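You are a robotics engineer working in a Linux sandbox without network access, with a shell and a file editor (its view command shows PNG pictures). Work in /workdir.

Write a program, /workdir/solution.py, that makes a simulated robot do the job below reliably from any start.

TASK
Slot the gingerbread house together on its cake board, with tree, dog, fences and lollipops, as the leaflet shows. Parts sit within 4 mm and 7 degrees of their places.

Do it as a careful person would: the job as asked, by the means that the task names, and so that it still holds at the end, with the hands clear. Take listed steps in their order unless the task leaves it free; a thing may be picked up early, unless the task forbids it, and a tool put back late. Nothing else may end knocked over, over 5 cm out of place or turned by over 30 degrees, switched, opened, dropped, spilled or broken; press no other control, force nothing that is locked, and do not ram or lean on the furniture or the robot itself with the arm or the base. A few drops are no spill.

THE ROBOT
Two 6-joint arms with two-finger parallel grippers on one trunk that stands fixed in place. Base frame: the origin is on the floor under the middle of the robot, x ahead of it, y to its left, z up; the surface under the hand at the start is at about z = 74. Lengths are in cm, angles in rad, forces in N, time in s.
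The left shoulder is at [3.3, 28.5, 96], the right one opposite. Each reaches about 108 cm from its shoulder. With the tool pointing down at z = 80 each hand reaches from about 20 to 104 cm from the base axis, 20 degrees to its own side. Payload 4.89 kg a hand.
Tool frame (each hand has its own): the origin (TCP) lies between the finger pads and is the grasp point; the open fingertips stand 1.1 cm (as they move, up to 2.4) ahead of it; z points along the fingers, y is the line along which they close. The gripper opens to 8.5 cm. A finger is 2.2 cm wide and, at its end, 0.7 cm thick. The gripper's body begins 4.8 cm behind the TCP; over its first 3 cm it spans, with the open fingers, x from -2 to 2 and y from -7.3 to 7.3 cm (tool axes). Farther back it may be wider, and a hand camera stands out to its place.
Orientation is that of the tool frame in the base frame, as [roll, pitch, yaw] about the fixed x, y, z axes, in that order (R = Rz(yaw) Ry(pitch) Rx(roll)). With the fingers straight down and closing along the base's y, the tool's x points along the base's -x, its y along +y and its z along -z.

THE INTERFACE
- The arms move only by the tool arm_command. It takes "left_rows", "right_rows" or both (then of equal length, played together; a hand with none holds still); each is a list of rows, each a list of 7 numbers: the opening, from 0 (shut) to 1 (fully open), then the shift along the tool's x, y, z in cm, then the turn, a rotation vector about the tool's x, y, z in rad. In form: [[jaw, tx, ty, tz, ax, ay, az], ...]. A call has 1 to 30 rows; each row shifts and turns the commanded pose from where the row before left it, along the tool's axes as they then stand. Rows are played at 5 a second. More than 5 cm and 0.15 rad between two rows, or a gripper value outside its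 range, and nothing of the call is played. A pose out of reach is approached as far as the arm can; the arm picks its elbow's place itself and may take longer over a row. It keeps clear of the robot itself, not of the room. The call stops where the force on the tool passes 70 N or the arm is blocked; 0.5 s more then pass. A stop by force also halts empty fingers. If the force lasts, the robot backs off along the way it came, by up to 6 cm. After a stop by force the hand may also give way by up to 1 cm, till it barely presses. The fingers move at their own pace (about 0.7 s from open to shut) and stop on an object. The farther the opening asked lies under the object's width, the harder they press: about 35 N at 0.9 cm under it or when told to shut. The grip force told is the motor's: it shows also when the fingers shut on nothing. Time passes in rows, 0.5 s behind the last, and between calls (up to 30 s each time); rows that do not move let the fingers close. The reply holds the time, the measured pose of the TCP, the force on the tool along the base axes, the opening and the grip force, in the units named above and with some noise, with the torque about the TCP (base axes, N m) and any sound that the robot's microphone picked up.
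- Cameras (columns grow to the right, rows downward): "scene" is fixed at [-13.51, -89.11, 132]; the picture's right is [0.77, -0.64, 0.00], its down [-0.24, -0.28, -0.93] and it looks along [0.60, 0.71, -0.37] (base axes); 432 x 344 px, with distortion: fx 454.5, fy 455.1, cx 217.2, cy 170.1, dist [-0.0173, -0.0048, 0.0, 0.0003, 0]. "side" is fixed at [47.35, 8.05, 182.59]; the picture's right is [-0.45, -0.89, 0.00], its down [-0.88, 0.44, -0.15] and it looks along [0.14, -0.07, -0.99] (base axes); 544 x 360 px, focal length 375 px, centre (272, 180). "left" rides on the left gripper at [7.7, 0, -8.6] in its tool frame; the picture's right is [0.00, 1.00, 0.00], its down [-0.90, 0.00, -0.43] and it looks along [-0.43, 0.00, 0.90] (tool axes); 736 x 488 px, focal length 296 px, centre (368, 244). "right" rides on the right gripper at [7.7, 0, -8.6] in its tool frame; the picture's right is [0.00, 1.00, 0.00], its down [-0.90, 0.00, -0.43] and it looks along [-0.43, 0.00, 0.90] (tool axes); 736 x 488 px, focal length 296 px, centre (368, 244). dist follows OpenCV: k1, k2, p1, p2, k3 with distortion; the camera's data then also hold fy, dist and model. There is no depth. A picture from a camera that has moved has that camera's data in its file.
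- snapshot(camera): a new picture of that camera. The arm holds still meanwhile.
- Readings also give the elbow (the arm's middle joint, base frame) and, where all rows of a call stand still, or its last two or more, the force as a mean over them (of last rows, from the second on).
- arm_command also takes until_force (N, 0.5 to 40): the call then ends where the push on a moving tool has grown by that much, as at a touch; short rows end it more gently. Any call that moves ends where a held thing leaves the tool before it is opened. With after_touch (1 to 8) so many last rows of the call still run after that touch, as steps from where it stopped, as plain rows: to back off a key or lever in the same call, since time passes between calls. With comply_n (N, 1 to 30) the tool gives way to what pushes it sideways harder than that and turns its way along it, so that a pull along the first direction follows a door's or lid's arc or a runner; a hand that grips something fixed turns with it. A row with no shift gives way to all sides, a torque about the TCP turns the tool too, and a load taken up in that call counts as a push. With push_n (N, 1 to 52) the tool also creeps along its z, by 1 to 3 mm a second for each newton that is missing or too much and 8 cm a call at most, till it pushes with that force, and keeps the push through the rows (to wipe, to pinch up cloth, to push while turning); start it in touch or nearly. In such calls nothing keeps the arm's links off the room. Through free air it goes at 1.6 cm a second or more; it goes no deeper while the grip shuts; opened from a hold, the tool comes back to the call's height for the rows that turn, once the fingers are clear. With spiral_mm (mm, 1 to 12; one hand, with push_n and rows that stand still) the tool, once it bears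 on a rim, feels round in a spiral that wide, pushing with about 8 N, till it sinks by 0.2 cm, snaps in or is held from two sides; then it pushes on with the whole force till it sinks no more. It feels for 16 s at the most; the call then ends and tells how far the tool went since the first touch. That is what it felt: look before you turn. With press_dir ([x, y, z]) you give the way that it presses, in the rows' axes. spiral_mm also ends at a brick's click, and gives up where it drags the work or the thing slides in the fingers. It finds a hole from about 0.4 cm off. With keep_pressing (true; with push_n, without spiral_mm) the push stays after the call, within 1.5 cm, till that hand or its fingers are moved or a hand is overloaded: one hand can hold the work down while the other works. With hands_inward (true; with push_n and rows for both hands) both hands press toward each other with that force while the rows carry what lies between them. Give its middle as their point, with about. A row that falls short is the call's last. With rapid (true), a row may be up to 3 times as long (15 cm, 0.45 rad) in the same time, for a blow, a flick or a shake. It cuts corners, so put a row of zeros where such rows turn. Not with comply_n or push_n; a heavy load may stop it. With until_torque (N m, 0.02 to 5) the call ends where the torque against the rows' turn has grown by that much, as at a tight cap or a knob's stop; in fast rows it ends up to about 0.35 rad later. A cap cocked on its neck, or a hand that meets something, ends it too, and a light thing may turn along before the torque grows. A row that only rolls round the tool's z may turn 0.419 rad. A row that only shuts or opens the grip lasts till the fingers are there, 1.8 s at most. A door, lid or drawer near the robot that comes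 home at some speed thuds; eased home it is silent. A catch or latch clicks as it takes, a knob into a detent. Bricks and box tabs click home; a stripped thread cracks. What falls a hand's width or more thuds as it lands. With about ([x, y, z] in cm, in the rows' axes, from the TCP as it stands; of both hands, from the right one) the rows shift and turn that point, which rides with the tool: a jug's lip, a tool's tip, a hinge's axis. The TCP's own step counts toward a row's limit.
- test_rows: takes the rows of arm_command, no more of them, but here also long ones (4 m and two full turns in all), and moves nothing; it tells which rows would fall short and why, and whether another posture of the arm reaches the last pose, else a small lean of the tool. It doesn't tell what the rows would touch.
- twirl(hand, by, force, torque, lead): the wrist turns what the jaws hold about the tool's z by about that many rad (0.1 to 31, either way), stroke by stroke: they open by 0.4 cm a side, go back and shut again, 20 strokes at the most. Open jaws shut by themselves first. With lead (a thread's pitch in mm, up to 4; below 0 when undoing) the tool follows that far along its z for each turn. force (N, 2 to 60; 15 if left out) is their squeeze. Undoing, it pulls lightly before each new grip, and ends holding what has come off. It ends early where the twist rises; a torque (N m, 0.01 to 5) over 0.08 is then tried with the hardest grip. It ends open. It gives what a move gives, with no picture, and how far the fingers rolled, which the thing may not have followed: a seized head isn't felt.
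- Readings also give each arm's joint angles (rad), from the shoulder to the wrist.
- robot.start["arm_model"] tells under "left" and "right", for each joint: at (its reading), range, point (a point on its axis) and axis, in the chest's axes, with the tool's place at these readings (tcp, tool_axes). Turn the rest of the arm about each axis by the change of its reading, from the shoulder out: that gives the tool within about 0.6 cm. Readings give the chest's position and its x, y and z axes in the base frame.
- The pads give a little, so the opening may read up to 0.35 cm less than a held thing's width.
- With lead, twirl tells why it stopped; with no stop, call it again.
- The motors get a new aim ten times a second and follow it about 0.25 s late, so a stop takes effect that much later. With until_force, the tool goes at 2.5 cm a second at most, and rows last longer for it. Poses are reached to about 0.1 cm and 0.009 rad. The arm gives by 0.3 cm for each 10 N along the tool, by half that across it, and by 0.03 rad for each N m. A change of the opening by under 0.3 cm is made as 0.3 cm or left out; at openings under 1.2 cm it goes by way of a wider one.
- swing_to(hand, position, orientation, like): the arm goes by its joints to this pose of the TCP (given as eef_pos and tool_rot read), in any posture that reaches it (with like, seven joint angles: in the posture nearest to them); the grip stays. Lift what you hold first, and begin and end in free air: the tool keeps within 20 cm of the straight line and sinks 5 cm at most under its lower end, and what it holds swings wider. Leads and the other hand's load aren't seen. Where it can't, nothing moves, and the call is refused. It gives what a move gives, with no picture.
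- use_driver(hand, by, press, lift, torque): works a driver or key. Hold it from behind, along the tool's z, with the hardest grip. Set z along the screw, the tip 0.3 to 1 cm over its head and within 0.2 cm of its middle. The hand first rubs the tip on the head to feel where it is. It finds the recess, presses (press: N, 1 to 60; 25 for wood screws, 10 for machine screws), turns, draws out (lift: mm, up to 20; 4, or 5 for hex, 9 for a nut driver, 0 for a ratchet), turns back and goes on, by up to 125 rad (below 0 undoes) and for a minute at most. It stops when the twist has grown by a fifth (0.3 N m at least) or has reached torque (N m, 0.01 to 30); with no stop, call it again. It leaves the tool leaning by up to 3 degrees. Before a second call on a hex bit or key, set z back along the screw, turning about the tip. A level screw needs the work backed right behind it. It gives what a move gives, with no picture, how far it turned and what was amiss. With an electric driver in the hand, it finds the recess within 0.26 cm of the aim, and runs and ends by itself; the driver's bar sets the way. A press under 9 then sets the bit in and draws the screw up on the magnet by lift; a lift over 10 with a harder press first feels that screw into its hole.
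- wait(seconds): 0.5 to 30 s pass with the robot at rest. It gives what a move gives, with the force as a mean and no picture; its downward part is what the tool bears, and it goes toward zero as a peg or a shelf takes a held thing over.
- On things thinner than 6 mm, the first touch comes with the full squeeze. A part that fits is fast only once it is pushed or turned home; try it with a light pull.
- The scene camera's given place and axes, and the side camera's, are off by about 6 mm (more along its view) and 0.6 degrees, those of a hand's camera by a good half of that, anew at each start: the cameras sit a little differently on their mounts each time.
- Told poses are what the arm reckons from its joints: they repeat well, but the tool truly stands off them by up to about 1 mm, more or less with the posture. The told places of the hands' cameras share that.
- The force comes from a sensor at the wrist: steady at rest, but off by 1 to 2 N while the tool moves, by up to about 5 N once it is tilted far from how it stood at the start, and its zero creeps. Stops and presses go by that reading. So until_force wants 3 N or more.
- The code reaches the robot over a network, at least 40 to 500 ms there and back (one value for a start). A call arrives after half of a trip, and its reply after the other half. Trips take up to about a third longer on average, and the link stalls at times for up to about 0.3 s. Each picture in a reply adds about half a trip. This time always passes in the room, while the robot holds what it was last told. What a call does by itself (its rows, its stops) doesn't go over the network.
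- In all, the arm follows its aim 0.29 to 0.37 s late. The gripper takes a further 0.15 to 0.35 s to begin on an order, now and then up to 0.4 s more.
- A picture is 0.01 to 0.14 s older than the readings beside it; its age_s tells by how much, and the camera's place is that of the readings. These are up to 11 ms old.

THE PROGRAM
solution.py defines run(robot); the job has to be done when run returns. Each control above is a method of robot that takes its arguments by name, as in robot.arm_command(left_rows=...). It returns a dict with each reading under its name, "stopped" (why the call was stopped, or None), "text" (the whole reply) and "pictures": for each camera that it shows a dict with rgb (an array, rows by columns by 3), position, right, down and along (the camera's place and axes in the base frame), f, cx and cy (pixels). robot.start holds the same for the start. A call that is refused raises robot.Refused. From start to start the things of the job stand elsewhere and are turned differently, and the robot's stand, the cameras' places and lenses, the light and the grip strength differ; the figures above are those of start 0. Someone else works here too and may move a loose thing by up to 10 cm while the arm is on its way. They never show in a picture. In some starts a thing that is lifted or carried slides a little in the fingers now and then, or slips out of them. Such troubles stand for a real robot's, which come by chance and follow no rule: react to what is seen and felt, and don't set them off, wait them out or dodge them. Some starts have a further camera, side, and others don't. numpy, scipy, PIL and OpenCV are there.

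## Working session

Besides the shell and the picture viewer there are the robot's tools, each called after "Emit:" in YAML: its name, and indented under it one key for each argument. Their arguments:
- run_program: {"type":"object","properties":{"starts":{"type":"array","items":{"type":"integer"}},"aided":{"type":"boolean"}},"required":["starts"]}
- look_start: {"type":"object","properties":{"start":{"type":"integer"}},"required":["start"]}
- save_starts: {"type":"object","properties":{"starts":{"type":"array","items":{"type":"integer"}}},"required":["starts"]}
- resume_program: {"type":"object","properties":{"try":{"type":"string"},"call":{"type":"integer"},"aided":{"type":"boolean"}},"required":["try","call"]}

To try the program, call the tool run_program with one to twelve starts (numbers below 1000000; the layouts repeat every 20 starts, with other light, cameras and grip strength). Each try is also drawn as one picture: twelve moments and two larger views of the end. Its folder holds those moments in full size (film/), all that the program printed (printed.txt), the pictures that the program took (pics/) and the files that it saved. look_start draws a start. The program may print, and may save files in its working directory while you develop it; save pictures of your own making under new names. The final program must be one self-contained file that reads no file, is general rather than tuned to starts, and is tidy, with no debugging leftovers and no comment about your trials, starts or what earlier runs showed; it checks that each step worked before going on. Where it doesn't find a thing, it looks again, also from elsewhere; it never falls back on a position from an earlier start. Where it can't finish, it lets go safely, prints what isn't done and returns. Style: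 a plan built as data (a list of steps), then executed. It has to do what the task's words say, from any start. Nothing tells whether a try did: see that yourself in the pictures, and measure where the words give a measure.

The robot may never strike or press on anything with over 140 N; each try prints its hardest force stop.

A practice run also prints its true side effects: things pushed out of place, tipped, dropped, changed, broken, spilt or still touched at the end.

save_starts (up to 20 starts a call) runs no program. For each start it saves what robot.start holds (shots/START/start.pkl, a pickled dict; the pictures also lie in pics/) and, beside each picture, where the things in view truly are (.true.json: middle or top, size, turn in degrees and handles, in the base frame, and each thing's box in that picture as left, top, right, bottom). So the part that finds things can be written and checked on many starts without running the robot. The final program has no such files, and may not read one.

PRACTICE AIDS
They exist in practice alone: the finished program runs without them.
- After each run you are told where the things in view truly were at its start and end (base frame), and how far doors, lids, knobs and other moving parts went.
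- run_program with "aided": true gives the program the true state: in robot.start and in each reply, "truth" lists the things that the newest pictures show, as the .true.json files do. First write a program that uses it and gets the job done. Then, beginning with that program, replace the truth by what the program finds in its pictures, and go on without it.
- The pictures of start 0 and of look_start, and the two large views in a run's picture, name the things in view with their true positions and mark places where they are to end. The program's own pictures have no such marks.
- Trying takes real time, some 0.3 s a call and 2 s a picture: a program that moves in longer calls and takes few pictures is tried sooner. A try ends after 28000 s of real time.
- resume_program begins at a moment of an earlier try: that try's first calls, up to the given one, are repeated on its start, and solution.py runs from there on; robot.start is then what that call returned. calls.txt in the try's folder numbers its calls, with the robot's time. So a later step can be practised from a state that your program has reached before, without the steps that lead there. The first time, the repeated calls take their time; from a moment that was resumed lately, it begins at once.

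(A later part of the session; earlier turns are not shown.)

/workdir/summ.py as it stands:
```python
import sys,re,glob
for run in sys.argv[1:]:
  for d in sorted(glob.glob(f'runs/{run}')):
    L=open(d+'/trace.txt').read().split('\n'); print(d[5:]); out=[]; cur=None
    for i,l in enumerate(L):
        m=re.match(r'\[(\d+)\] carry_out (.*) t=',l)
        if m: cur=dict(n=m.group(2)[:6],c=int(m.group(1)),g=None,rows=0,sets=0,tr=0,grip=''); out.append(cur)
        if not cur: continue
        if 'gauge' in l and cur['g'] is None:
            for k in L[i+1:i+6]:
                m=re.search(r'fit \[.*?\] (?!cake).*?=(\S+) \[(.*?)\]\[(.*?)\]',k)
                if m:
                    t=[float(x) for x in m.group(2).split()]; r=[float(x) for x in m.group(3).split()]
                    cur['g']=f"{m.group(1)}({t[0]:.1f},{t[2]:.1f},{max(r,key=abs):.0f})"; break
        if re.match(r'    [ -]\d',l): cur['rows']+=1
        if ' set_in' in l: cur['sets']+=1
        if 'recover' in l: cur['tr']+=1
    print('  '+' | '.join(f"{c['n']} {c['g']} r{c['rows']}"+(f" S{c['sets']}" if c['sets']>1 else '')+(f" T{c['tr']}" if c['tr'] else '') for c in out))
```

Emit:
run_program:
  starts: [2,4,8,10,12,13,15,19]
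  aided: true

```text
start 2: the program ran to its end; ended at 2675 s after 1025 calls; force stops 0; side effects: none; picture: runs/020_start2/film.png
truly, at the start (base frame, cm): cake board middle [68.8, 13.6, 75.3], turned 177.0 degrees; window gable middle [82.6, 40.6, 81.1], turned -82.0 degrees; door gable middle [77.7, 39.8, 81.1], turned -82.0 degrees; gingerbread wall middle [67.8, 38.4, 78.0], turned -82.0 degrees; gingerbread wall middle [72.7, 39.1, 78.0], turned -82.0 degrees; roof panel middle [53.2, 43.5, 75.3], turned -36.0 degrees; roof panel middle [50.4, -25.4, 75.3], turned 36.0 degrees; peppermint stick middle [69.3, -6.3, 74.7], turned 21.0 degrees; forked tree half middle [74.5, -16.6, 78.7], turned -90.0 degrees; pointed tree half middle [74.5, -24.4, 79.2], turned -90.0 degrees; gingerbread dog middle [70.5, -20.3, 77.8], turned -90.0 degrees; gingerbread fence middle [66.5, -16.6, 76.7], turned -90.0 degrees; gingerbread fence middle [66.5, -24.4, 76.7], turned -90.0 degrees; red lollipop middle [63.4, -37.0, 74.5], turned 28.0 degrees; yellow lollipop middle [79.2, -33.8, 74.5], turned 73.0 degrees; biscuit rack middle [75.2, 39.5, 75.0], turned -82.0 degrees
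truly, at the end (base frame, cm): cake board middle [68.8, 13.6, 75.3], turned 177.0 degrees; window gable middle [62.4, 7.2, 81.8], turned 177.0 degrees; door gable middle [62.9, 15.1, 81.8], turned 177.0 degrees; gingerbread wall middle [68.2, 10.8, 80.1], turned 87.0 degrees; gingerbread wall middle [57.0, 11.5, 80.1], turned 87.0 degrees; roof panel middle [58.3, 11.4, 86.9], turned 177.0 degrees; roof panel middle [67.1, 10.9, 86.9], turned 177.0 degrees; peppermint stick middle [62.7, 11.2, 89.3], turned -3.0 degrees; forked tree half middle [79.0, 7.8, 79.4], turned 176.0 degrees; pointed tree half middle [79.1, 7.8, 81.3], turned -94.0 degrees; gingerbread dog middle [76.6, 15.3, 78.6], turned 177.0 degrees; gingerbread fence middle [74.4, 21.5, 77.5], turned -3.0 degrees; gingerbread fence middle [81.1, 21.1, 77.5], turned -3.0 degrees; red lollipop middle [67.8, 21.6, 78.9], turned -3.0 degrees; yellow lollipop middle [59.0, 22.0, 78.9], turned -2.0 degrees
wall: the wall isn't in its seat
roof panel: the roof panel didn't come up
The gingerbread house is finished.

start 4: the program ran to its end; ended at 3627 s after 1303 calls; force stops 0; side effects: none; picture: runs/020_start4/film.png
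truly, at the start (base frame, cm): cake board middle [63.4, 1.9, 75.3], turned 170.0 degrees; window gable middle [82.8, 29.8, 81.1], turned -114.0 degrees; door gable middle [78.2, 31.9, 81.1], turned -114.0 degrees; gingerbread wall middle [69.1, 35.9, 78.0], turned -114.0 degrees; gingerbread wall middle [73.7, 33.9, 78.0], turned -114.0 degrees; roof panel middle [53.2, 27.7, 75.3], turned -24.0 degrees; roof panel middle [54.0, -20.9, 75.3], turned 174.0 degrees; peppermint stick middle [57.5, -36.2, 74.7], turned 175.0 degrees; forked tree half middle [82.0, -23.1, 78.7], turned -82.0 degrees; pointed tree half middle [83.0, -30.8, 79.2], turned -82.0 degrees; gingerbread dog middle [78.5, -27.3, 77.8], turned -82.0 degrees; gingerbread fence middle [74.0, -24.2, 76.7], turned -82.0 degrees; gingerbread fence middle [75.1, -31.9, 76.7], turned -82.0 degrees; red lollipop middle [64.6, -19.3, 74.5], turned 138.0 degrees; yellow lollipop middle [86.2, -8.2, 74.5], turned 40.0 degrees; biscuit rack middle [76.0, 32.9, 75.0], turned -114.0 degrees
truly, at the end (base frame, cm): cake board middle [63.4, 1.9, 75.3], turned 170.0 degrees; window gable middle [56.3, -3.7, 81.8], turned -11.0 degrees; door gable middle [57.7, 4.1, 81.8], turned 169.0 degrees; gingerbread wall middle [62.5, -0.8, 80.1], turned 79.0 degrees; gingerbread wall middle [51.6, 1.3, 80.1], turned 79.0 degrees; roof panel middle [61.3, -0.5, 86.9], turned 169.0 degrees; roof panel middle [52.7, 1.1, 86.9], turned 169.0 degrees; peppermint stick middle [57.0, 0.3, 89.3], turned -11.0 degrees; forked tree half middle [72.8, -5.2, 79.4], turned -11.0 degrees; pointed tree half middle [72.9, -5.2, 81.3], turned -101.0 degrees; gingerbread dog middle [71.3, 2.7, 78.6], turned 170.0 degrees; gingerbread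 fence middle [69.8, 9.1, 77.5], turned -10.0 degrees; gingerbread fence middle [76.5, 7.9, 77.5], turned -10.0 degrees; red lollipop middle [63.2, 9.9, 78.9], turned 170.0 degrees; yellow lollipop middle [54.7, 11.7, 78.9], turned 170.0 degrees
window gable: the window gable doesn't go in
pointed tree half: the left arm can't make way
the yellow lollipop isn't in its seat
yellow lollipop: the yellow lollipop hasn't gone home
The gingerbread house is finished.

start 8: the program ran to its end; ended at 2936 s after 1238 calls; force stops 0; side effects: none; picture: runs/020_start8/film.png
truly, at the start (base frame, cm): cake board middle [65.5, 0.8, 75.3], turned 18.0 degrees; window gable middle [74.0, 28.1, 81.1], turned -115.0 degrees; door gable middle [69.4, 30.2, 81.1], turned -115.0 degrees; gingerbread wall middle [60.4, 34.4, 78.0], turned -115.0 degrees; gingerbread wall middle [64.9, 32.3, 78.0], turned -115.0 degrees; roof panel middle [46.8, 30.0, 75.3], turned -14.0 degrees; roof panel middle [43.3, -22.8, 75.3], turned 1.0 degrees; peppermint stick middle [73.5, -34.7, 76.3], turned 90.0 degrees; forked tree half middle [66.1, -29.6, 78.7], turned -89.0 degrees; pointed tree half middle [66.2, -37.4, 79.2], turned -89.0 degrees; gingerbread dog middle [62.2, -33.4, 77.8], turned -89.0 degrees; gingerbread fence middle [58.1, -29.7, 76.7], turned -89.0 degrees; gingerbread fence middle [58.3, -37.5, 76.7], turned -89.0 degrees; red lollipop middle [45.7, -34.3, 74.5], turned -67.0 degrees; yellow lollipop middle [78.0, -23.5, 74.5], turned -33.0 degrees; biscuit rack middle [62.2, -33.6, 75.0], turned -89.0 degrees
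truly, at the end (base frame, cm): cake board middle [65.5, 0.8, 75.3], turned 18.0 degrees; window gable middle [69.1, 9.1, 81.8], turned -162.0 degrees; door gable middle [71.6, 1.5, 81.8], turned -162.0 degrees; gingerbread wall middle [65.0, 3.5, 80.1], turned -72.0 degrees; gingerbread wall middle [75.6, 7.0, 80.1], turned 108.0 degrees; roof panel middle [66.1, 4.0, 86.9], turned 18.0 degrees; roof panel middle [74.5, 6.7, 86.9], turned -162.0 degrees; peppermint stick middle [70.3, 5.4, 89.3], turned -162.0 degrees; forked tree half middle [53.8, 2.5, 79.4], turned 18.0 degrees; pointed tree half middle [53.8, 2.5, 81.3], turned 108.0 degrees; gingerbread dog middle [58.8, -3.6, 78.6], turned 18.0 degrees; gingerbread fence middle [63.2, -8.5, 77.5], turned -162.0 degrees; gingerbread fence middle [56.7, -10.6, 77.5], turned 18.0 degrees; red lollipop middle [69.4, -6.1, 78.9], turned -162.0 degrees; yellow lollipop middle [77.8, -3.3, 78.9], turned -163.0 degrees
window gable: the window gable doesn't go in
window gable: the window gable doesn't go in
wall: the wall isn't where it was
roof panel: the left hand didn't get there: it fell short
red lollipop: the red lollipop isn't where it was
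The gingerbread house is finished.

start 10: the program ran to its end; ended at 1283 s after 466 calls; force stops 0; side effects: none; picture: runs/020_start10/film.png
truly, at the start (base frame, cm): cake board middle [69.3, 3.2, 75.3], turned 91.0 degrees; window gable middle [91.7, 33.4, 81.1], turned -106.0 degrees; door gable middle [86.9, 34.8, 81.1], turned -106.0 degrees; gingerbread wall middle [77.3, 37.6, 78.0], turned -106.0 degrees; gingerbread wall middle [82.1, 36.2, 78.0], turned -106.0 degrees; roof panel middle [63.4, 37.5, 75.3], turned -162.0 degrees; roof panel middle [61.9, -25.1, 75.3], turned -10.0 degrees; peppermint stick middle [97.8, -32.3, 74.7], turned 111.0 degrees; forked tree half middle [83.3, -20.5, 78.7], turned -83.0 degrees; pointed tree half middle [84.3, -28.2, 79.2], turned -83.0 degrees; gingerbread dog middle [79.8, -24.6, 77.8], turned -83.0 degrees; gingerbread fence middle [75.4, -21.5, 76.7], turned -83.0 degrees; gingerbread fence middle [76.4, -29.2, 76.7], turned -83.0 degrees; red lollipop middle [100.3, -17.0, 74.5], turned -164.0 degrees; yellow lollipop middle [87.1, -8.7, 74.5], turned -34.0 degrees; biscuit rack middle [79.8, -24.8, 75.0], turned -83.0 degrees
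truly, at the end (base frame, cm): cake board middle [69.3, 3.2, 75.3], turned 91.0 degrees; window gable middle [62.4, 9.1, 81.8], turned 91.0 degrees; door gable middle [70.4, 9.3, 81.8], turned 91.0 degrees; gingerbread wall middle [66.5, 3.5, 80.1], turned -179.0 degrees; gingerbread wall middle [66.3, 14.7, 80.1], turned -179.0 degrees; roof panel middle [66.3, 13.6, 86.9], turned -89.0 degrees; roof panel middle [66.6, 4.8, 86.9], turned -89.0 degrees; peppermint stick middle [97.8, -32.3, 74.7], turned 111.0 degrees; forked tree half middle [83.3, -20.5, 78.7], turned -83.0 degrees; pointed tree half middle [84.3, -28.2, 79.2], turned -83.0 degrees; gingerbread dog middle [79.8, -24.6, 77.8], turned -83.0 degrees; gingerbread fence middle [75.4, -21.5, 76.7], turned -83.0 degrees; gingerbread fence middle [76.4, -29.2, 76.7], turned -83.0 degrees; red lollipop middle [100.3, -17.0, 74.5], turned -164.0 degrees; yellow lollipop middle [87.1, -8.7, 74.5], turned -34.0 degrees
peppermint stick: no grip takes the peppermint stick to its seat
peppermint stick: no grip takes the peppermint stick to its seat
peppermint stick: no grip takes the peppermint stick to its seat
peppermint stick: no grip takes the peppermint stick to its seat
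peppermint stick: no grip takes the peppermint stick to its seat
peppermint stick: no grip takes the peppermint stick to its seat
peppermint stick: no grip takes the peppermint stick to its seat
peppermint stick: no grip takes the peppermint stick to its seat
peppermint stick: no grip takes the peppermint stick to its seat
peppermint stick: no grip takes the peppermint stick to its seat
peppermint stick: no grip takes the peppermint stick to its seat
peppermint stick: no grip takes the peppermint stick to its seat
Stopping: the peppermint stick can't be set in
Not done: peppermint stick, forked tree half, pointed tree half, dog, fence, fence, red lollipop, yellow lollipop

start 12: the program ran to its end; ended at 2526 s after 994 calls; force stops 0; side effects: none; picture: runs/020_start12/film.png
truly, at the start (base frame, cm): cake board middle [79.1, -10.5, 75.3], turned 4.0 degrees; window gable middle [93.4, 23.4, 81.1], turned -87.0 degrees; door gable middle [88.4, 23.2, 81.1], turned -87.0 degrees; gingerbread wall middle [78.4, 22.6, 78.0], turned -87.0 degrees; gingerbread wall middle [83.4, 22.9, 78.0], turned -87.0 degrees; roof panel middle [65.2, 18.2, 75.3], turned 23.0 degrees; roof panel middle [61.5, -32.0, 75.3], turned -158.0 degrees; peppermint stick middle [77.2, -46.2, 74.7], turned -98.0 degrees; forked tree half middle [84.4, -31.2, 78.7], turned -88.0 degrees; pointed tree half middle [84.6, -39.0, 79.2], turned -88.0 degrees; gingerbread dog middle [80.5, -35.0, 77.8], turned -88.0 degrees; gingerbread fence middle [76.4, -31.4, 76.7], turned -88.0 degrees; gingerbread fence middle [76.6, -39.2, 76.7], turned -88.0 degrees; red lollipop middle [91.7, -35.2, 74.5], turned 171.0 degrees; yellow lollipop middle [98.2, -35.9, 74.5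], turned -36.0 degrees; biscuit rack middle [80.5, -35.2, 75.0], turned -88.0 degrees
truly, at the end (base frame, cm): cake board middle [79.1, -10.5, 75.3], turned 4.0 degrees; window gable middle [84.6, -3.3, 81.8], turned 4.0 degrees; door gable middle [85.2, -11.3, 81.8], turned 4.0 degrees; gingerbread wall middle [90.5, -6.9, 80.1], turned -86.0 degrees; gingerbread wall middle [79.3, -7.7, 80.1], turned -86.0 degrees; roof panel middle [89.3, -7.0, 86.9], turned 4.0 degrees; roof panel middle [80.5, -7.6, 86.9], turned 4.0 degrees; peppermint stick middle [84.9, -7.3, 89.3], turned -176.0 degrees; forked tree half middle [68.2, -6.0, 79.4], turned -176.0 degrees; pointed tree half middle [68.2, -6.1, 81.3], turned -85.0 degrees; gingerbread dog middle [71.6, -13.2, 78.6], turned 4.0 degrees; gingerbread fence middle [68.0, -19.5, 77.5], turned 4.0 degrees; gingerbread fence middle [74.7, -19.0, 77.5], turned 4.0 degrees; red lollipop middle [81.3, -18.2, 78.9], turned -175.0 degrees; yellow lollipop middle [90.0, -17.5, 78.9], turned -176.0 degrees
wall: the wall has slid in the fingers
forked tree half: the forked tree half hasn't gone home
pointed tree half: the right hand didn't get there: it fell short
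red lollipop: the right hand met something on its way to the red lollipop
red lollipop: no grip takes the red lollipop to its seat
red lollipop: no grip takes the red lollipop to its seat
The gingerbread house is finished.

start 13: the program ran to its end; ended at 2530 s after 963 calls; force stops 0; side effects: none; picture: runs/020_start13/film.png
truly, at the start (base frame, cm): cake board middle [58.5, 13.6, 75.3], turned -5.0 degrees; window gable middle [79.2, 41.6, 81.1], turned -107.0 degrees; door gable middle [74.5, 43.1, 81.1], turned -107.0 degrees; gingerbread wall middle [64.9, 46.0, 78.0], turned -107.0 degrees; gingerbread wall middle [69.7, 44.5, 78.0], turned -107.0 degrees; roof panel middle [49.9, 40.7, 75.3], turned -77.0 degrees; roof panel middle [46.5, -19.0, 75.3], turned 178.0 degrees; peppermint stick middle [60.6, -23.2, 76.2], turned -52.0 degrees; forked tree half middle [70.7, -8.6, 78.7], turned -89.0 degrees; pointed tree half middle [70.9, -16.4, 79.2], turned -89.0 degrees; gingerbread dog middle [66.8, -12.4, 77.8], turned -89.0 degrees; gingerbread fence middle [62.7, -8.7, 76.7], turned -89.0 degrees; gingerbread fence middle [63.0, -16.5, 76.8], turned -89.0 degrees; red lollipop middle [73.2, -29.2, 74.5], turned 64.0 degrees; yellow lollipop middle [54.7, -31.1, 74.5], turned 67.0 degrees; biscuit rack middle [72.1, 43.8, 75.0], turned -107.0 degrees
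truly, at the end (base frame, cm): cake board middle [58.5, 13.6, 75.3], turned -5.0 degrees; window gable middle [65.1, 19.8, 81.8], turned 175.0 degrees; door gable middle [64.3, 11.9, 81.8], turned 175.0 degrees; gingerbread wall middle [59.1, 16.3, 80.1], turned 85.0 degrees; gingerbread wall middle [70.3, 15.3, 80.1], turned 85.0 degrees; roof panel middle [69.1, 15.5, 86.9], turned 175.0 degrees; roof panel middle [60.3, 16.3, 86.9], turned 175.0 degrees; peppermint stick middle [64.7, 15.9, 89.3], turned 175.0 degrees; forked tree half middle [48.5, 19.8, 79.4], turned -5.0 degrees; pointed tree half middle [48.6, 19.8, 81.3], turned -95.0 degrees; gingerbread dog middle [50.6, 12.1, 78.6], turned -6.0 degrees; gingerbread fence middle [52.7, 5.9, 77.5], turned -6.0 degrees; gingerbread fence middle [45.9, 6.5, 77.5], turned -5.0 degrees; red lollipop middle [59.1, 5.7, 78.9], turned 175.0 degrees; yellow lollipop middle [68.1, 4.8, 78.9], turned 174.0 degrees
roof panel: the right hand didn't get there: it fell short
roof panel: the right hand didn't get there: it fell short
roof panel: the right hand didn't get there: it fell short
roof panel: the right hand didn't get there: it fell short
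roof panel: the right hand didn't get there: it fell short
roof panel: the right hand didn't get there: it fell short
roof panel: the right hand didn't get there: it fell short
roof panel: the right hand didn't get there: it fell short
dog: the dog hasn't gone home
yellow lollipop: the right hand didn't get hold of the yellow lollipop
The gingerbread house is finished.

start 15: the program ran to its end; ended at 3701 s after 1328 calls; force stops 0; side effects: none; picture: runs/020_start15/film.png
truly, at the start (base frame, cm): cake board middle [66.5, 3.8, 75.3], turned -88.0 degrees; window gable middle [76.1, 33.6, 81.1], turned -105.0 degrees; door gable middle [71.3, 34.9, 81.1], turned -105.0 degrees; gingerbread wall middle [61.6, 37.4, 78.0], turned -105.0 degrees; gingerbread wall middle [66.4, 36.1, 78.0], turned -105.0 degrees; roof panel middle [50.7, 31.0, 75.3], turned 177.0 degrees; roof panel middle [50.3, -24.7, 75.3], turned 173.0 degrees; peppermint stick middle [66.9, -28.4, 76.6], turned 1.0 degrees; forked tree half middle [78.8, -24.2, 78.7], turned -89.0 degrees; pointed tree half middle [79.0, -32.0, 79.2], turned -89.0 degrees; gingerbread dog middle [74.9, -28.0, 77.8], turned -89.0 degrees; gingerbread fence middle [70.8, -24.4, 76.7], turned -89.0 degrees; gingerbread fence middle [71.0, -32.2, 76.7], turned -89.0 degrees; red lollipop middle [59.8, -16.9, 74.5], turned -38.0 degrees; yellow lollipop middle [58.9, -32.7, 74.5], turned -156.0 degrees; biscuit rack middle [74.9, -28.2, 75.0], turned -89.0 degrees
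truly, at the end (base frame, cm): cake board middle [66.5, 3.5, 75.3], turned -88.0 degrees; window gable middle [73.6, -2.3, 81.8], turned 92.0 degrees; door gable middle [65.6, -2.6, 81.8], turned 92.0 degrees; gingerbread wall middle [69.4, 3.1, 80.1], turned -178.0 degrees; gingerbread wall middle [69.8, -8.1, 80.1], turned -178.0 degrees; roof panel middle [69.7, -6.8, 86.9], turned 92.0 degrees; roof panel middle [69.4, 2.0, 86.9], turned -88.0 degrees; peppermint stick middle [69.6, -2.4, 89.3], turned 92.0 degrees; forked tree half middle [71.4, 14.1, 79.4], turned -88.0 degrees; pointed tree half middle [71.4, 14.1, 81.3], turned 2.0 degrees; gingerbread dog middle [64.1, 11.1, 78.6], turned -88.0 degrees; gingerbread fence middle [57.9, 15.0, 77.5], turned -88.0 degrees; gingerbread fence middle [58.1, 8.2, 77.5], turned 92.0 degrees; red lollipop middle [61.7, 1.2, 78.4], turned 110.0 degrees; yellow lollipop middle [58.9, -32.7, 74.5], turned -156.0 degrees
wall: the wall isn't in its seat
forked tree half: the right hand didn't get hold of the forked tree half
forked tree half: the right hand didn't get hold of the forked tree half
red lollipop: the red lollipop isn't where it was
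red lollipop: the right hand didn't get hold of the red lollipop
red lollipop: the left hand didn't get hold of the red lollipop
red lollipop: the red lollipop isn't where it was
red lollipop: the left hand didn't get hold of the red lollipop
red lollipop: the red lollipop isn't where it was
red lollipop: the right hand didn't get hold of the red lollipop
red lollipop: the left hand didn't get hold of the red lollipop
red lollipop: the red lollipop isn't in its seat
red lollipop: the red lollipop hasn't gone home
red lollipop: the red lollipop can't be made out in the fingers
red lollipop: the red lollipop isn't in its seat
Stopping: the red lollipop can't be set in
Not done: red lollipop, yellow lollipop

start 19: the program ran to its end; ended at 5344 s after 1926 calls; force stops 0; side effects: none; picture: runs/020_start19/film.png
truly, at the start (base frame, cm): cake board middle [70.2, 8.0, 75.3], turned -161.0 degrees; window gable middle [84.6, 33.9, 81.1], turned -122.0 degrees; door gable middle [80.3, 36.5, 81.1], turned -122.0 degrees; gingerbread wall middle [71.8, 41.7, 78.0], turned -122.0 degrees; gingerbread wall middle [76.0, 39.1, 78.0], turned -122.0 degrees; roof panel middle [57.1, 39.4, 75.3], turned -17.0 degrees; roof panel middle [58.3, -30.4, 75.3], turned -3.0 degrees; peppermint stick middle [88.8, -28.1, 74.7], turned 138.0 degrees; forked tree half middle [79.5, -16.6, 78.7], turned -90.0 degrees; pointed tree half middle [79.5, -24.4, 79.2], turned -90.0 degrees; gingerbread dog middle [75.5, -20.3, 77.8], turned -90.0 degrees; gingerbread fence middle [71.5, -16.6, 76.7], turned -90.0 degrees; gingerbread fence middle [71.5, -24.4, 76.7], turned -90.0 degrees; red lollipop middle [89.6, -18.2, 74.5], turned 96.0 degrees; yellow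 lollipop middle [77.0, -35.0, 74.5], turned -18.0 degrees; biscuit rack middle [75.5, -20.5, 75.0], turned -90.0 degrees
truly, at the end (base frame, cm): cake board middle [70.2, 8.0, 75.3], turned -161.0 degrees; window gable middle [66.8, -0.5, 81.8], turned -161.0 degrees; door gable middle [64.2, 7.1, 81.8], turned -161.0 degrees; gingerbread wall middle [70.8, 5.1, 80.1], turned 109.0 degrees; gingerbread wall middle [60.2, 1.6, 80.1], turned 109.0 degrees; roof panel middle [69.7, 4.7, 86.9], turned -161.0 degrees; roof panel middle [60.8, 1.3, 87.2], turned 27.0 degrees; peppermint stick middle [65.2, 3.2, 89.0], turned 34.0 degrees; forked tree half middle [81.8, 6.5, 79.4], turned 19.0 degrees; pointed tree half middle [81.8, 6.5, 81.3], turned -71.0 degrees; gingerbread dog middle [76.8, 12.5, 78.6], turned -161.0 degrees; gingerbread fence middle [78.7, 19.6, 77.5], turned 18.0 degrees; gingerbread fence middle [72.3, 17.4, 77.5], turned 19.0 degrees; red lollipop middle [66.2, 14.8, 78.9], turned 19.0 degrees; yellow lollipop middle [57.8, 12.0, 78.9], turned 19.0 degrees
peppermint stick: the peppermint stick isn't in its seat
forked tree half: the forked tree half isn't where it was
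forked tree half: the forked tree half wasn't found
forked tree half: the forked tree half wasn't found
forked tree half: the forked tree half wasn't found
forked tree half: the forked tree half wasn't found
forked tree half: the forked tree half wasn't found
forked tree half: the forked tree half wasn't found
forked tree half: the forked tree half wasn't found
forked tree half: the right hand didn't get there: it fell short
yellow lollipop: the yellow lollipop can't be made out in the fingers
the yellow lollipop has left the fingers
yellow lollipop: the yellow lollipop can't be made out in the fingers
yellow lollipop: the yellow lollipop can't be made out in the fingers
yellow lollipop: the yellow lollipop can't be made out in the fingers
yellow lollipop: the yellow lollipop can't be made out in the fingers
yellow lollipop: the yellow lollipop can't be made out in the fingers
yellow lollipop: the yellow lollipop can't be made out in the fingers
yellow lollipop: the yellow lollipop can't be made out in the fingers
yellow lollipop: the yellow lollipop can't be made out in the fingers
the roof panel isn't in its seat
the peppermint stick isn't in its seat
roof panel: the roof panel wasn't found
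roof panel: the roof panel wasn't found
roof panel: the roof panel can't be made out
roof panel: the roof panel wasn't found
roof panel: no grip takes the roof panel to its seat
roof panel: no grip takes the roof panel to its seat
roof panel: no grip takes the roof panel to its seat
roof panel: no grip takes the roof panel to its seat
roof panel: no grip takes the roof panel to its seat
roof panel: no grip takes the roof panel to its seat
roof panel: no grip takes the roof panel to its seat
roof panel: no grip takes the roof panel to its seat
Stopping: the roof panel can't be set in
Not done: roof panel, peppermint stick
```

```bash
cd /workdir; python3 summ.py '020*' | cut -c1-520; grep -h "SHORT" runs/020*/trace.txt | cut -c1-130 | head -20; grep -h "SHORT" runs/020_start13/trace.txt | head -1 | cut -c130-600
```

```text
020_start10
  door g 0.87(0.1,-0.0,-0) r10 | window 0.87(0.2,-0.0,-0) r10 | wall 0.76(0.1,0.0,-1) r42 | wall 0.79(-0.2,0.2,-1) r38 | roof p 0.88(-0.0,0.2,-0) r11 | roof p 0.75(0.0,-0.2,1) r10 | pepper None r0 T12
020_start12
  door g 0.86(-0.1,0.1,1) r12 | window 0.86(-0.0,0.2,1) r17 | wall 0.74(-0.1,0.2,-0) r50 S2 T1 | wall 0.87(-0.2,0.2,0) r33 | roof p 0.79(0.3,0.1,1) r10 | roof p 0.93(-0.0,0.1,0) r10 | pepper 0.62(-0.1,0.0,1) r8 | forked 0.64(0.3,0.3,1) r20 S3 T1 | pointe 0.71(-0.4,0.2,0) r26 S2 T1 | dog 0.81(-0.1,0.1,1) r7 | fence 0.78(0.1,0.1,1) r11 | fence 0.78(0.1,-0.0,-1) r11 | red lo 0.81(0.1,0.0,-3) r10 T3 | yellow 0.79(-0.0,0.1,0) r10
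020_start13
  door g 0.86(0.1,0.1,-1) r10 | window 0.83(0.1,0.2,-1) r10 | wall 0.82(0.1,0.2,-0) r33 | wall 0.74(0.1,0.1,1) r33 | roof p 0.74(-0.0,0.2,0) r10 | roof p 0.88(-0.0,0.2,0) r10 S9 T8 | pepper 0.57(-0.0,0.1,1) r8 | forked 0.85(0.1,0.5,1) r9 | pointe 0.68(-0.1,0.2,-1) r28 | dog 0.88(0.2,0.3,1) r24 S2 T1 | fence 0.73(0.3,0.4,-1) r10 | fence 0.78(0.3,0.4,-1) r9 S2 | red lo 0.83(-0.1,-0.3,1) r7 | yellow 0.79(-0.1,-0.4,0) r10 T1
020_start15
  door g 0.88(-0.0,0.1,-0) r18 | window 0.85(0.0,0.4,0) r9 | wall 0.75(-0.0,0.2,-0) r34 | wall 0.69(-0.2,0.4,-1) r69 S2 T1 | roof p 0.85(0.0,-0.4,-0) r10 | roof p 0.86(0.1,-0.3,-2) r9 | pepper 0.68(-0.0,0.0,0) r6 | forked 0.72(-0.0,0.3,1) r10 T2 | pointe 0.80(-0.1,0.4,0) r43 | dog 0.78(-0.1,-0.8,3) r10 S2 | fence 0.77(-0.0,-0.1,-0) r9 | fence 0.84(0.1,0.0,0) r9 | red lo 0.76(-0.4,-0.1,3) r34 S5 T12
020_start19
  door g 0.88(0.0,-0.0,-1) r20 | window 0.91(-0.2,0.1,-1) r10 | wall 0.79(-0.1,0.2,-1) r35 | wall 0.75(-0.1,0.2,-2) r35 | roof p 0.88(0.0,0.2,0) r11 | roof p 0.61(0.0,0.2,-0) r9 | pepper 0.59(0.3,0.0,2) r14 S2 T1 | forked 0.80(0.3,0.6,-1) r8 S3 T9 | pointe 0.85(0.0,0.1,-0) r28 | dog 0.86(0.1,0.4,2) r9 | fence 0.89(0.0,0.4,-0) r10 | fence 0.73(0.2,-0.1,-2) r8 | red lo 0.82(0.1,0.0,8) r9 | yellow 0.60(0.1,-0.1,-0) r40 S9 T9 | roof p None r0 T12
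020_start2
  door g 0.87(-0.2,0.1,-1) r10 | window 0.85(-0.2,0.2,-1) r27 | wall 0.71(-0.2,0.2,1) r66 S2 T1 | wall 0.80(0.2,0.2,-1) r36 | roof p 0.85(-0.0,0.2,0) r10 | roof p 0.63(0.1,0.5,-4) r10 S2 T1 | pepper 0.67(-0.0,-0.0,1) r7 | forked 0.82(0.1,0.1,1) r10 | pointe 0.79(0.3,0.2,-0) r28 | dog 0.80(-0.1,0.1,1) r9 | fence 0.88(-0.2,0.0,1) r15 | fence 0.83(-0.1,0.2,-2) r10 | red lo 0.70(0.1,0.1,1) r10 | yellow 0.64(0.0,-0.0,-2) r10
020_start4
  door g 0.93(-0.1,0.2,-1) r49 | window 0.81(-0.3,0.4,-0) r70 S4 T1 | wall 0.77(0.1,0.2,0) r33 | wall 0.81(0.2,0.3,-1) r33 | roof p 0.89(0.0,0.1,0) r11 | roof p 0.64(0.1,0.5,-5) r10 S3 | pepper 0.78(-0.2,-0.0,-0) r8 | forked 0.76(0.3,0.3,-1) r10 | pointe 0.77(0.3,0.4,0) r30 S3 T1 | dog 0.85(-0.0,0.2,1) r9 | fence 0.78(0.1,0.2,-0) r10 | fence 0.85(0.1,0.3,-1) r10 | red lo 0.60(0.0,-0.1,-1) r10 | yellow 0.74(-0.1,0.4,1) r10 | yellow 0.73(0.1,0.1,-1) r18 S2 T1
020_start8
  door g 0.86(-0.2,0.2,1) r30 | window 0.68(-0.3,-0.1,2) r174 S5 T2 | wall 0.77(0.2,0.5,-1) r33 S2 | wall 0.85(0.1,0.5,1) r34 T1 | roof p 0.81(0.0,0.1,0) r14 T1 | roof p 0.79(-0.1,-0.3,-0) r10 | pepper 0.64(-0.0,0.0,-0) r8 | forked 0.73(-0.0,-0.1,0) r10 | pointe 0.83(0.1,-0.1,0) r28 | dog 0.94(0.1,0.0,0) r8 | fence 0.87(-0.0,-0.0,0) r10 | fence 0.92(0.1,0.1,-0) r9 | red lo 0.68(-0.0,0.1,-2) r9 T1 | yellow 0.83(0.1,0.2,-1) r10
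[291]   SHORT left [-0.12 -0.52 0.3 ][-0.3 -0.2 -0.3] [ 0.1  2.6 -0.3] 2 () {'rest': 4}  0.8] right_mean force: [1.2, 0.04, 0.69] 
[366]  SHORT left [-0.21 -0.38 0.44][ 0.3 -0.1 0.1] [-0.7  0.6 -0.7] 5 () {} 756, -2.723] right_contact_force: [1.0, 0.7, 0.1] rig
[595]   SHORT right [-0.4 -0.38 0.29][-0. -0.1 0.2] [0.5 0.2 0.6] 2 () {} ] right_contact_force: [0.5, 0.2, 0.6] right_wrist_torqu
[367]   SHORT right [ 1.75 -1.04 0.02][-0.7 0.6 1.6] [ 0.9 -0.2 -1.7] 44 (None,) {'rest': 1} es: [0.787, 0.648, 0.0, 1.487, 2.538,
[370]   SHORT right [-1.94 1.14 0.06][  1.3  1.3 -160.4] [ 0.6  0.6 -1.7] 33 (None,) {'rest': 1} -1.96] right_contact_force: [0.6,
[372]   SHORT right [ 1.69 -1.02 0.05][-0.7 1. 17.7] [ 1.   0.1 -1.9] 5 (None,) {'rest': 1} t_joint angles: [0.789, 0.649, 0.0, 1.
[375]   SHORT right [-1.69 1.03 0.06][  1.4  1.1 -162.3] [ 0.8  0.  -1.7] 30 (None,) {'rest': 1} 0, -1.7] right_mean force: [0.99,
[377]   SHORT right [ 1.69 -1.04 0.05][-0.8 1. 17.7] [ 0.9  0.1 -1.9] 5 (None,) {'rest': 1} ht_joint angles: [0.787, 0.649, 0.0, 1
[380]   SHORT right [-1.69 1.04 0.05][  1.4  1.1 -162.3] [ 1.  -0.1 -1.9] 30 (None,) {'rest': 1} 0, -0.1, -1.9] right_mean force: 
[382]   SHORT right [ 1.69 -1.04 0.05][-0.8 1. 17.7] [ 0.9  0.  -1.9] 5 (None,) {'rest': 1} ht_joint angles: [0.787, 0.649, 0.0, 1
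[385]   SHORT right [-1.69 1.04 0.05][  1.4  1.1 -162.3] [ 0.9 -0.1 -1.6] 30 (None,) {'rest': 1} .1, -1.6] right_mean force: [0.93
[598]   SHORT left [-0.68 -0.05 -0.36][ 0.3 2.4 -1.1] [ 3.8  1.1 -0.5] 52 (8.5,) {'rest': 4} -0.1, 0.2] right_mean force: [0.48, 0
[756]   SHORT right [-0.3 -0.02 0.56][-0.2 0.1 0.4] [-0.6  0.3 -0.7] 1 () {} 114] right_contact_force: [-0.6, 0.3, -0.7] right_wri
[1238]   SHORT left [ 0.09 -0.4  0.58][-0.6 0.2 0.1] [-3.5  0.3 -4.6] 46 (8.5,) {'rest': 4} 4, 0.3] right_mean force: [-1.63, 2.4,
[712]    SHORT left [-0.3 -0.04 0.55][-0.1 -0.  0. ] [0.2 2.  1.7] 28 (8.5,) {'rest': 4} .4, 3.6] right_mean force: [-1.14, 4.41, 
[938]   SHORT right [-0.22 -0.3  0.6 ][0.4 0.2 0.1] [1.8 1.6 0. ] 20 (None,) {'rest': 1} , -2.815] right_contact_force: [1.8, 1.6,
[1223]   SHORT left [-0.47 0.31 0.2 ][-0.3 0. -0.7] [-0.7  3.2  1.1] 55 (8.5,) {'rest': 4} 2, -0.4] right_mean force: [0.86, 2.18,
[1299]   SHORT left [-0.71 0.02 0.2 ][0.2 0.2 0.6] [1.1 2.2 1.7] 43 (None,) {'rest': 4} 4, 1.9] right_mean force: [-2.75, 5.48, 1.
[1624]    SHORT right [-0.85 -0.19 0.06][ 0.2 0.3 -0.7] [0.5 1.9 0.4] 37 (None,) {'rest': 4}  1.9, 0.4] right_mean force: [0.54, 1
[1856]    SHORT left [-0.15 -0.12 -0.57][-0.4 0.3 -0.6] [0.2 3.9 1.5] 26 (None,) {'rest': 4} 6, -0.8] right_mean force: [-0.67, 2.
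, 2.026, -0.75] right_elbow: [23.59, -23.29, 129.92] right hand out of reach, approached as far as the arm can: row 14 (row 14: the arm would meet the other arm; short by 2.2 cm and 0.035 rad) right joints allow a turn about the tool's z of: [3.665, -2.269] chest position: [0.01, 0.01, 96.01] chest axes: [[1.0, 0.0001, 0.0], [-0.0001, 1.0, 0.0], [0.0, 0.0, 1.0]]
```

```bash
cd /workdir && ls && wc -l src/*.py && ls runs | tail -20
```

```text
base.py
build.py
dev.py
devrun.py
dv.py
ed.py
exp1.py
exp2.py
exp3.py
exp4.py
leaflets.pkl
lib.py
m0.txt
m1.txt
mock0.py
mock1.py
mock2.py
mock3.py
mock_a.txt
mont.py
pics
runs
shots
solution.py
src
start0
summ.py
summ2.py
t1.py
t10.py
t11.py
t12.py
t13.py
t14.py
t15.py
t16.py
t17.py
t18.py
t19.py
t2.py
t20.py
t21.py
t22.py
t23.py
t3.py
t4.py
t5.py
t6.py
t7.py
t8.py
t9.py
tones.pkl
   286 src/a_geometry.py
   114 src/b_models.py
   375 src/c_vision.py
   393 src/d_motion.py
   183 src/e_kit.py
   344 src/f_scene.py
   254 src/g_planner.py
   321 src/h_builder.py
    41 src/i_plan.py
  2311 total
016_start4
016_start5
017_start5
017_start8
018_start0
018_start5
019_start1
019_start12
019_start2
019_start3
019_start4
019_start5
020_start10
020_start12
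020_start13
020_start15
020_start19
020_start2
020_start4
020_start8
```

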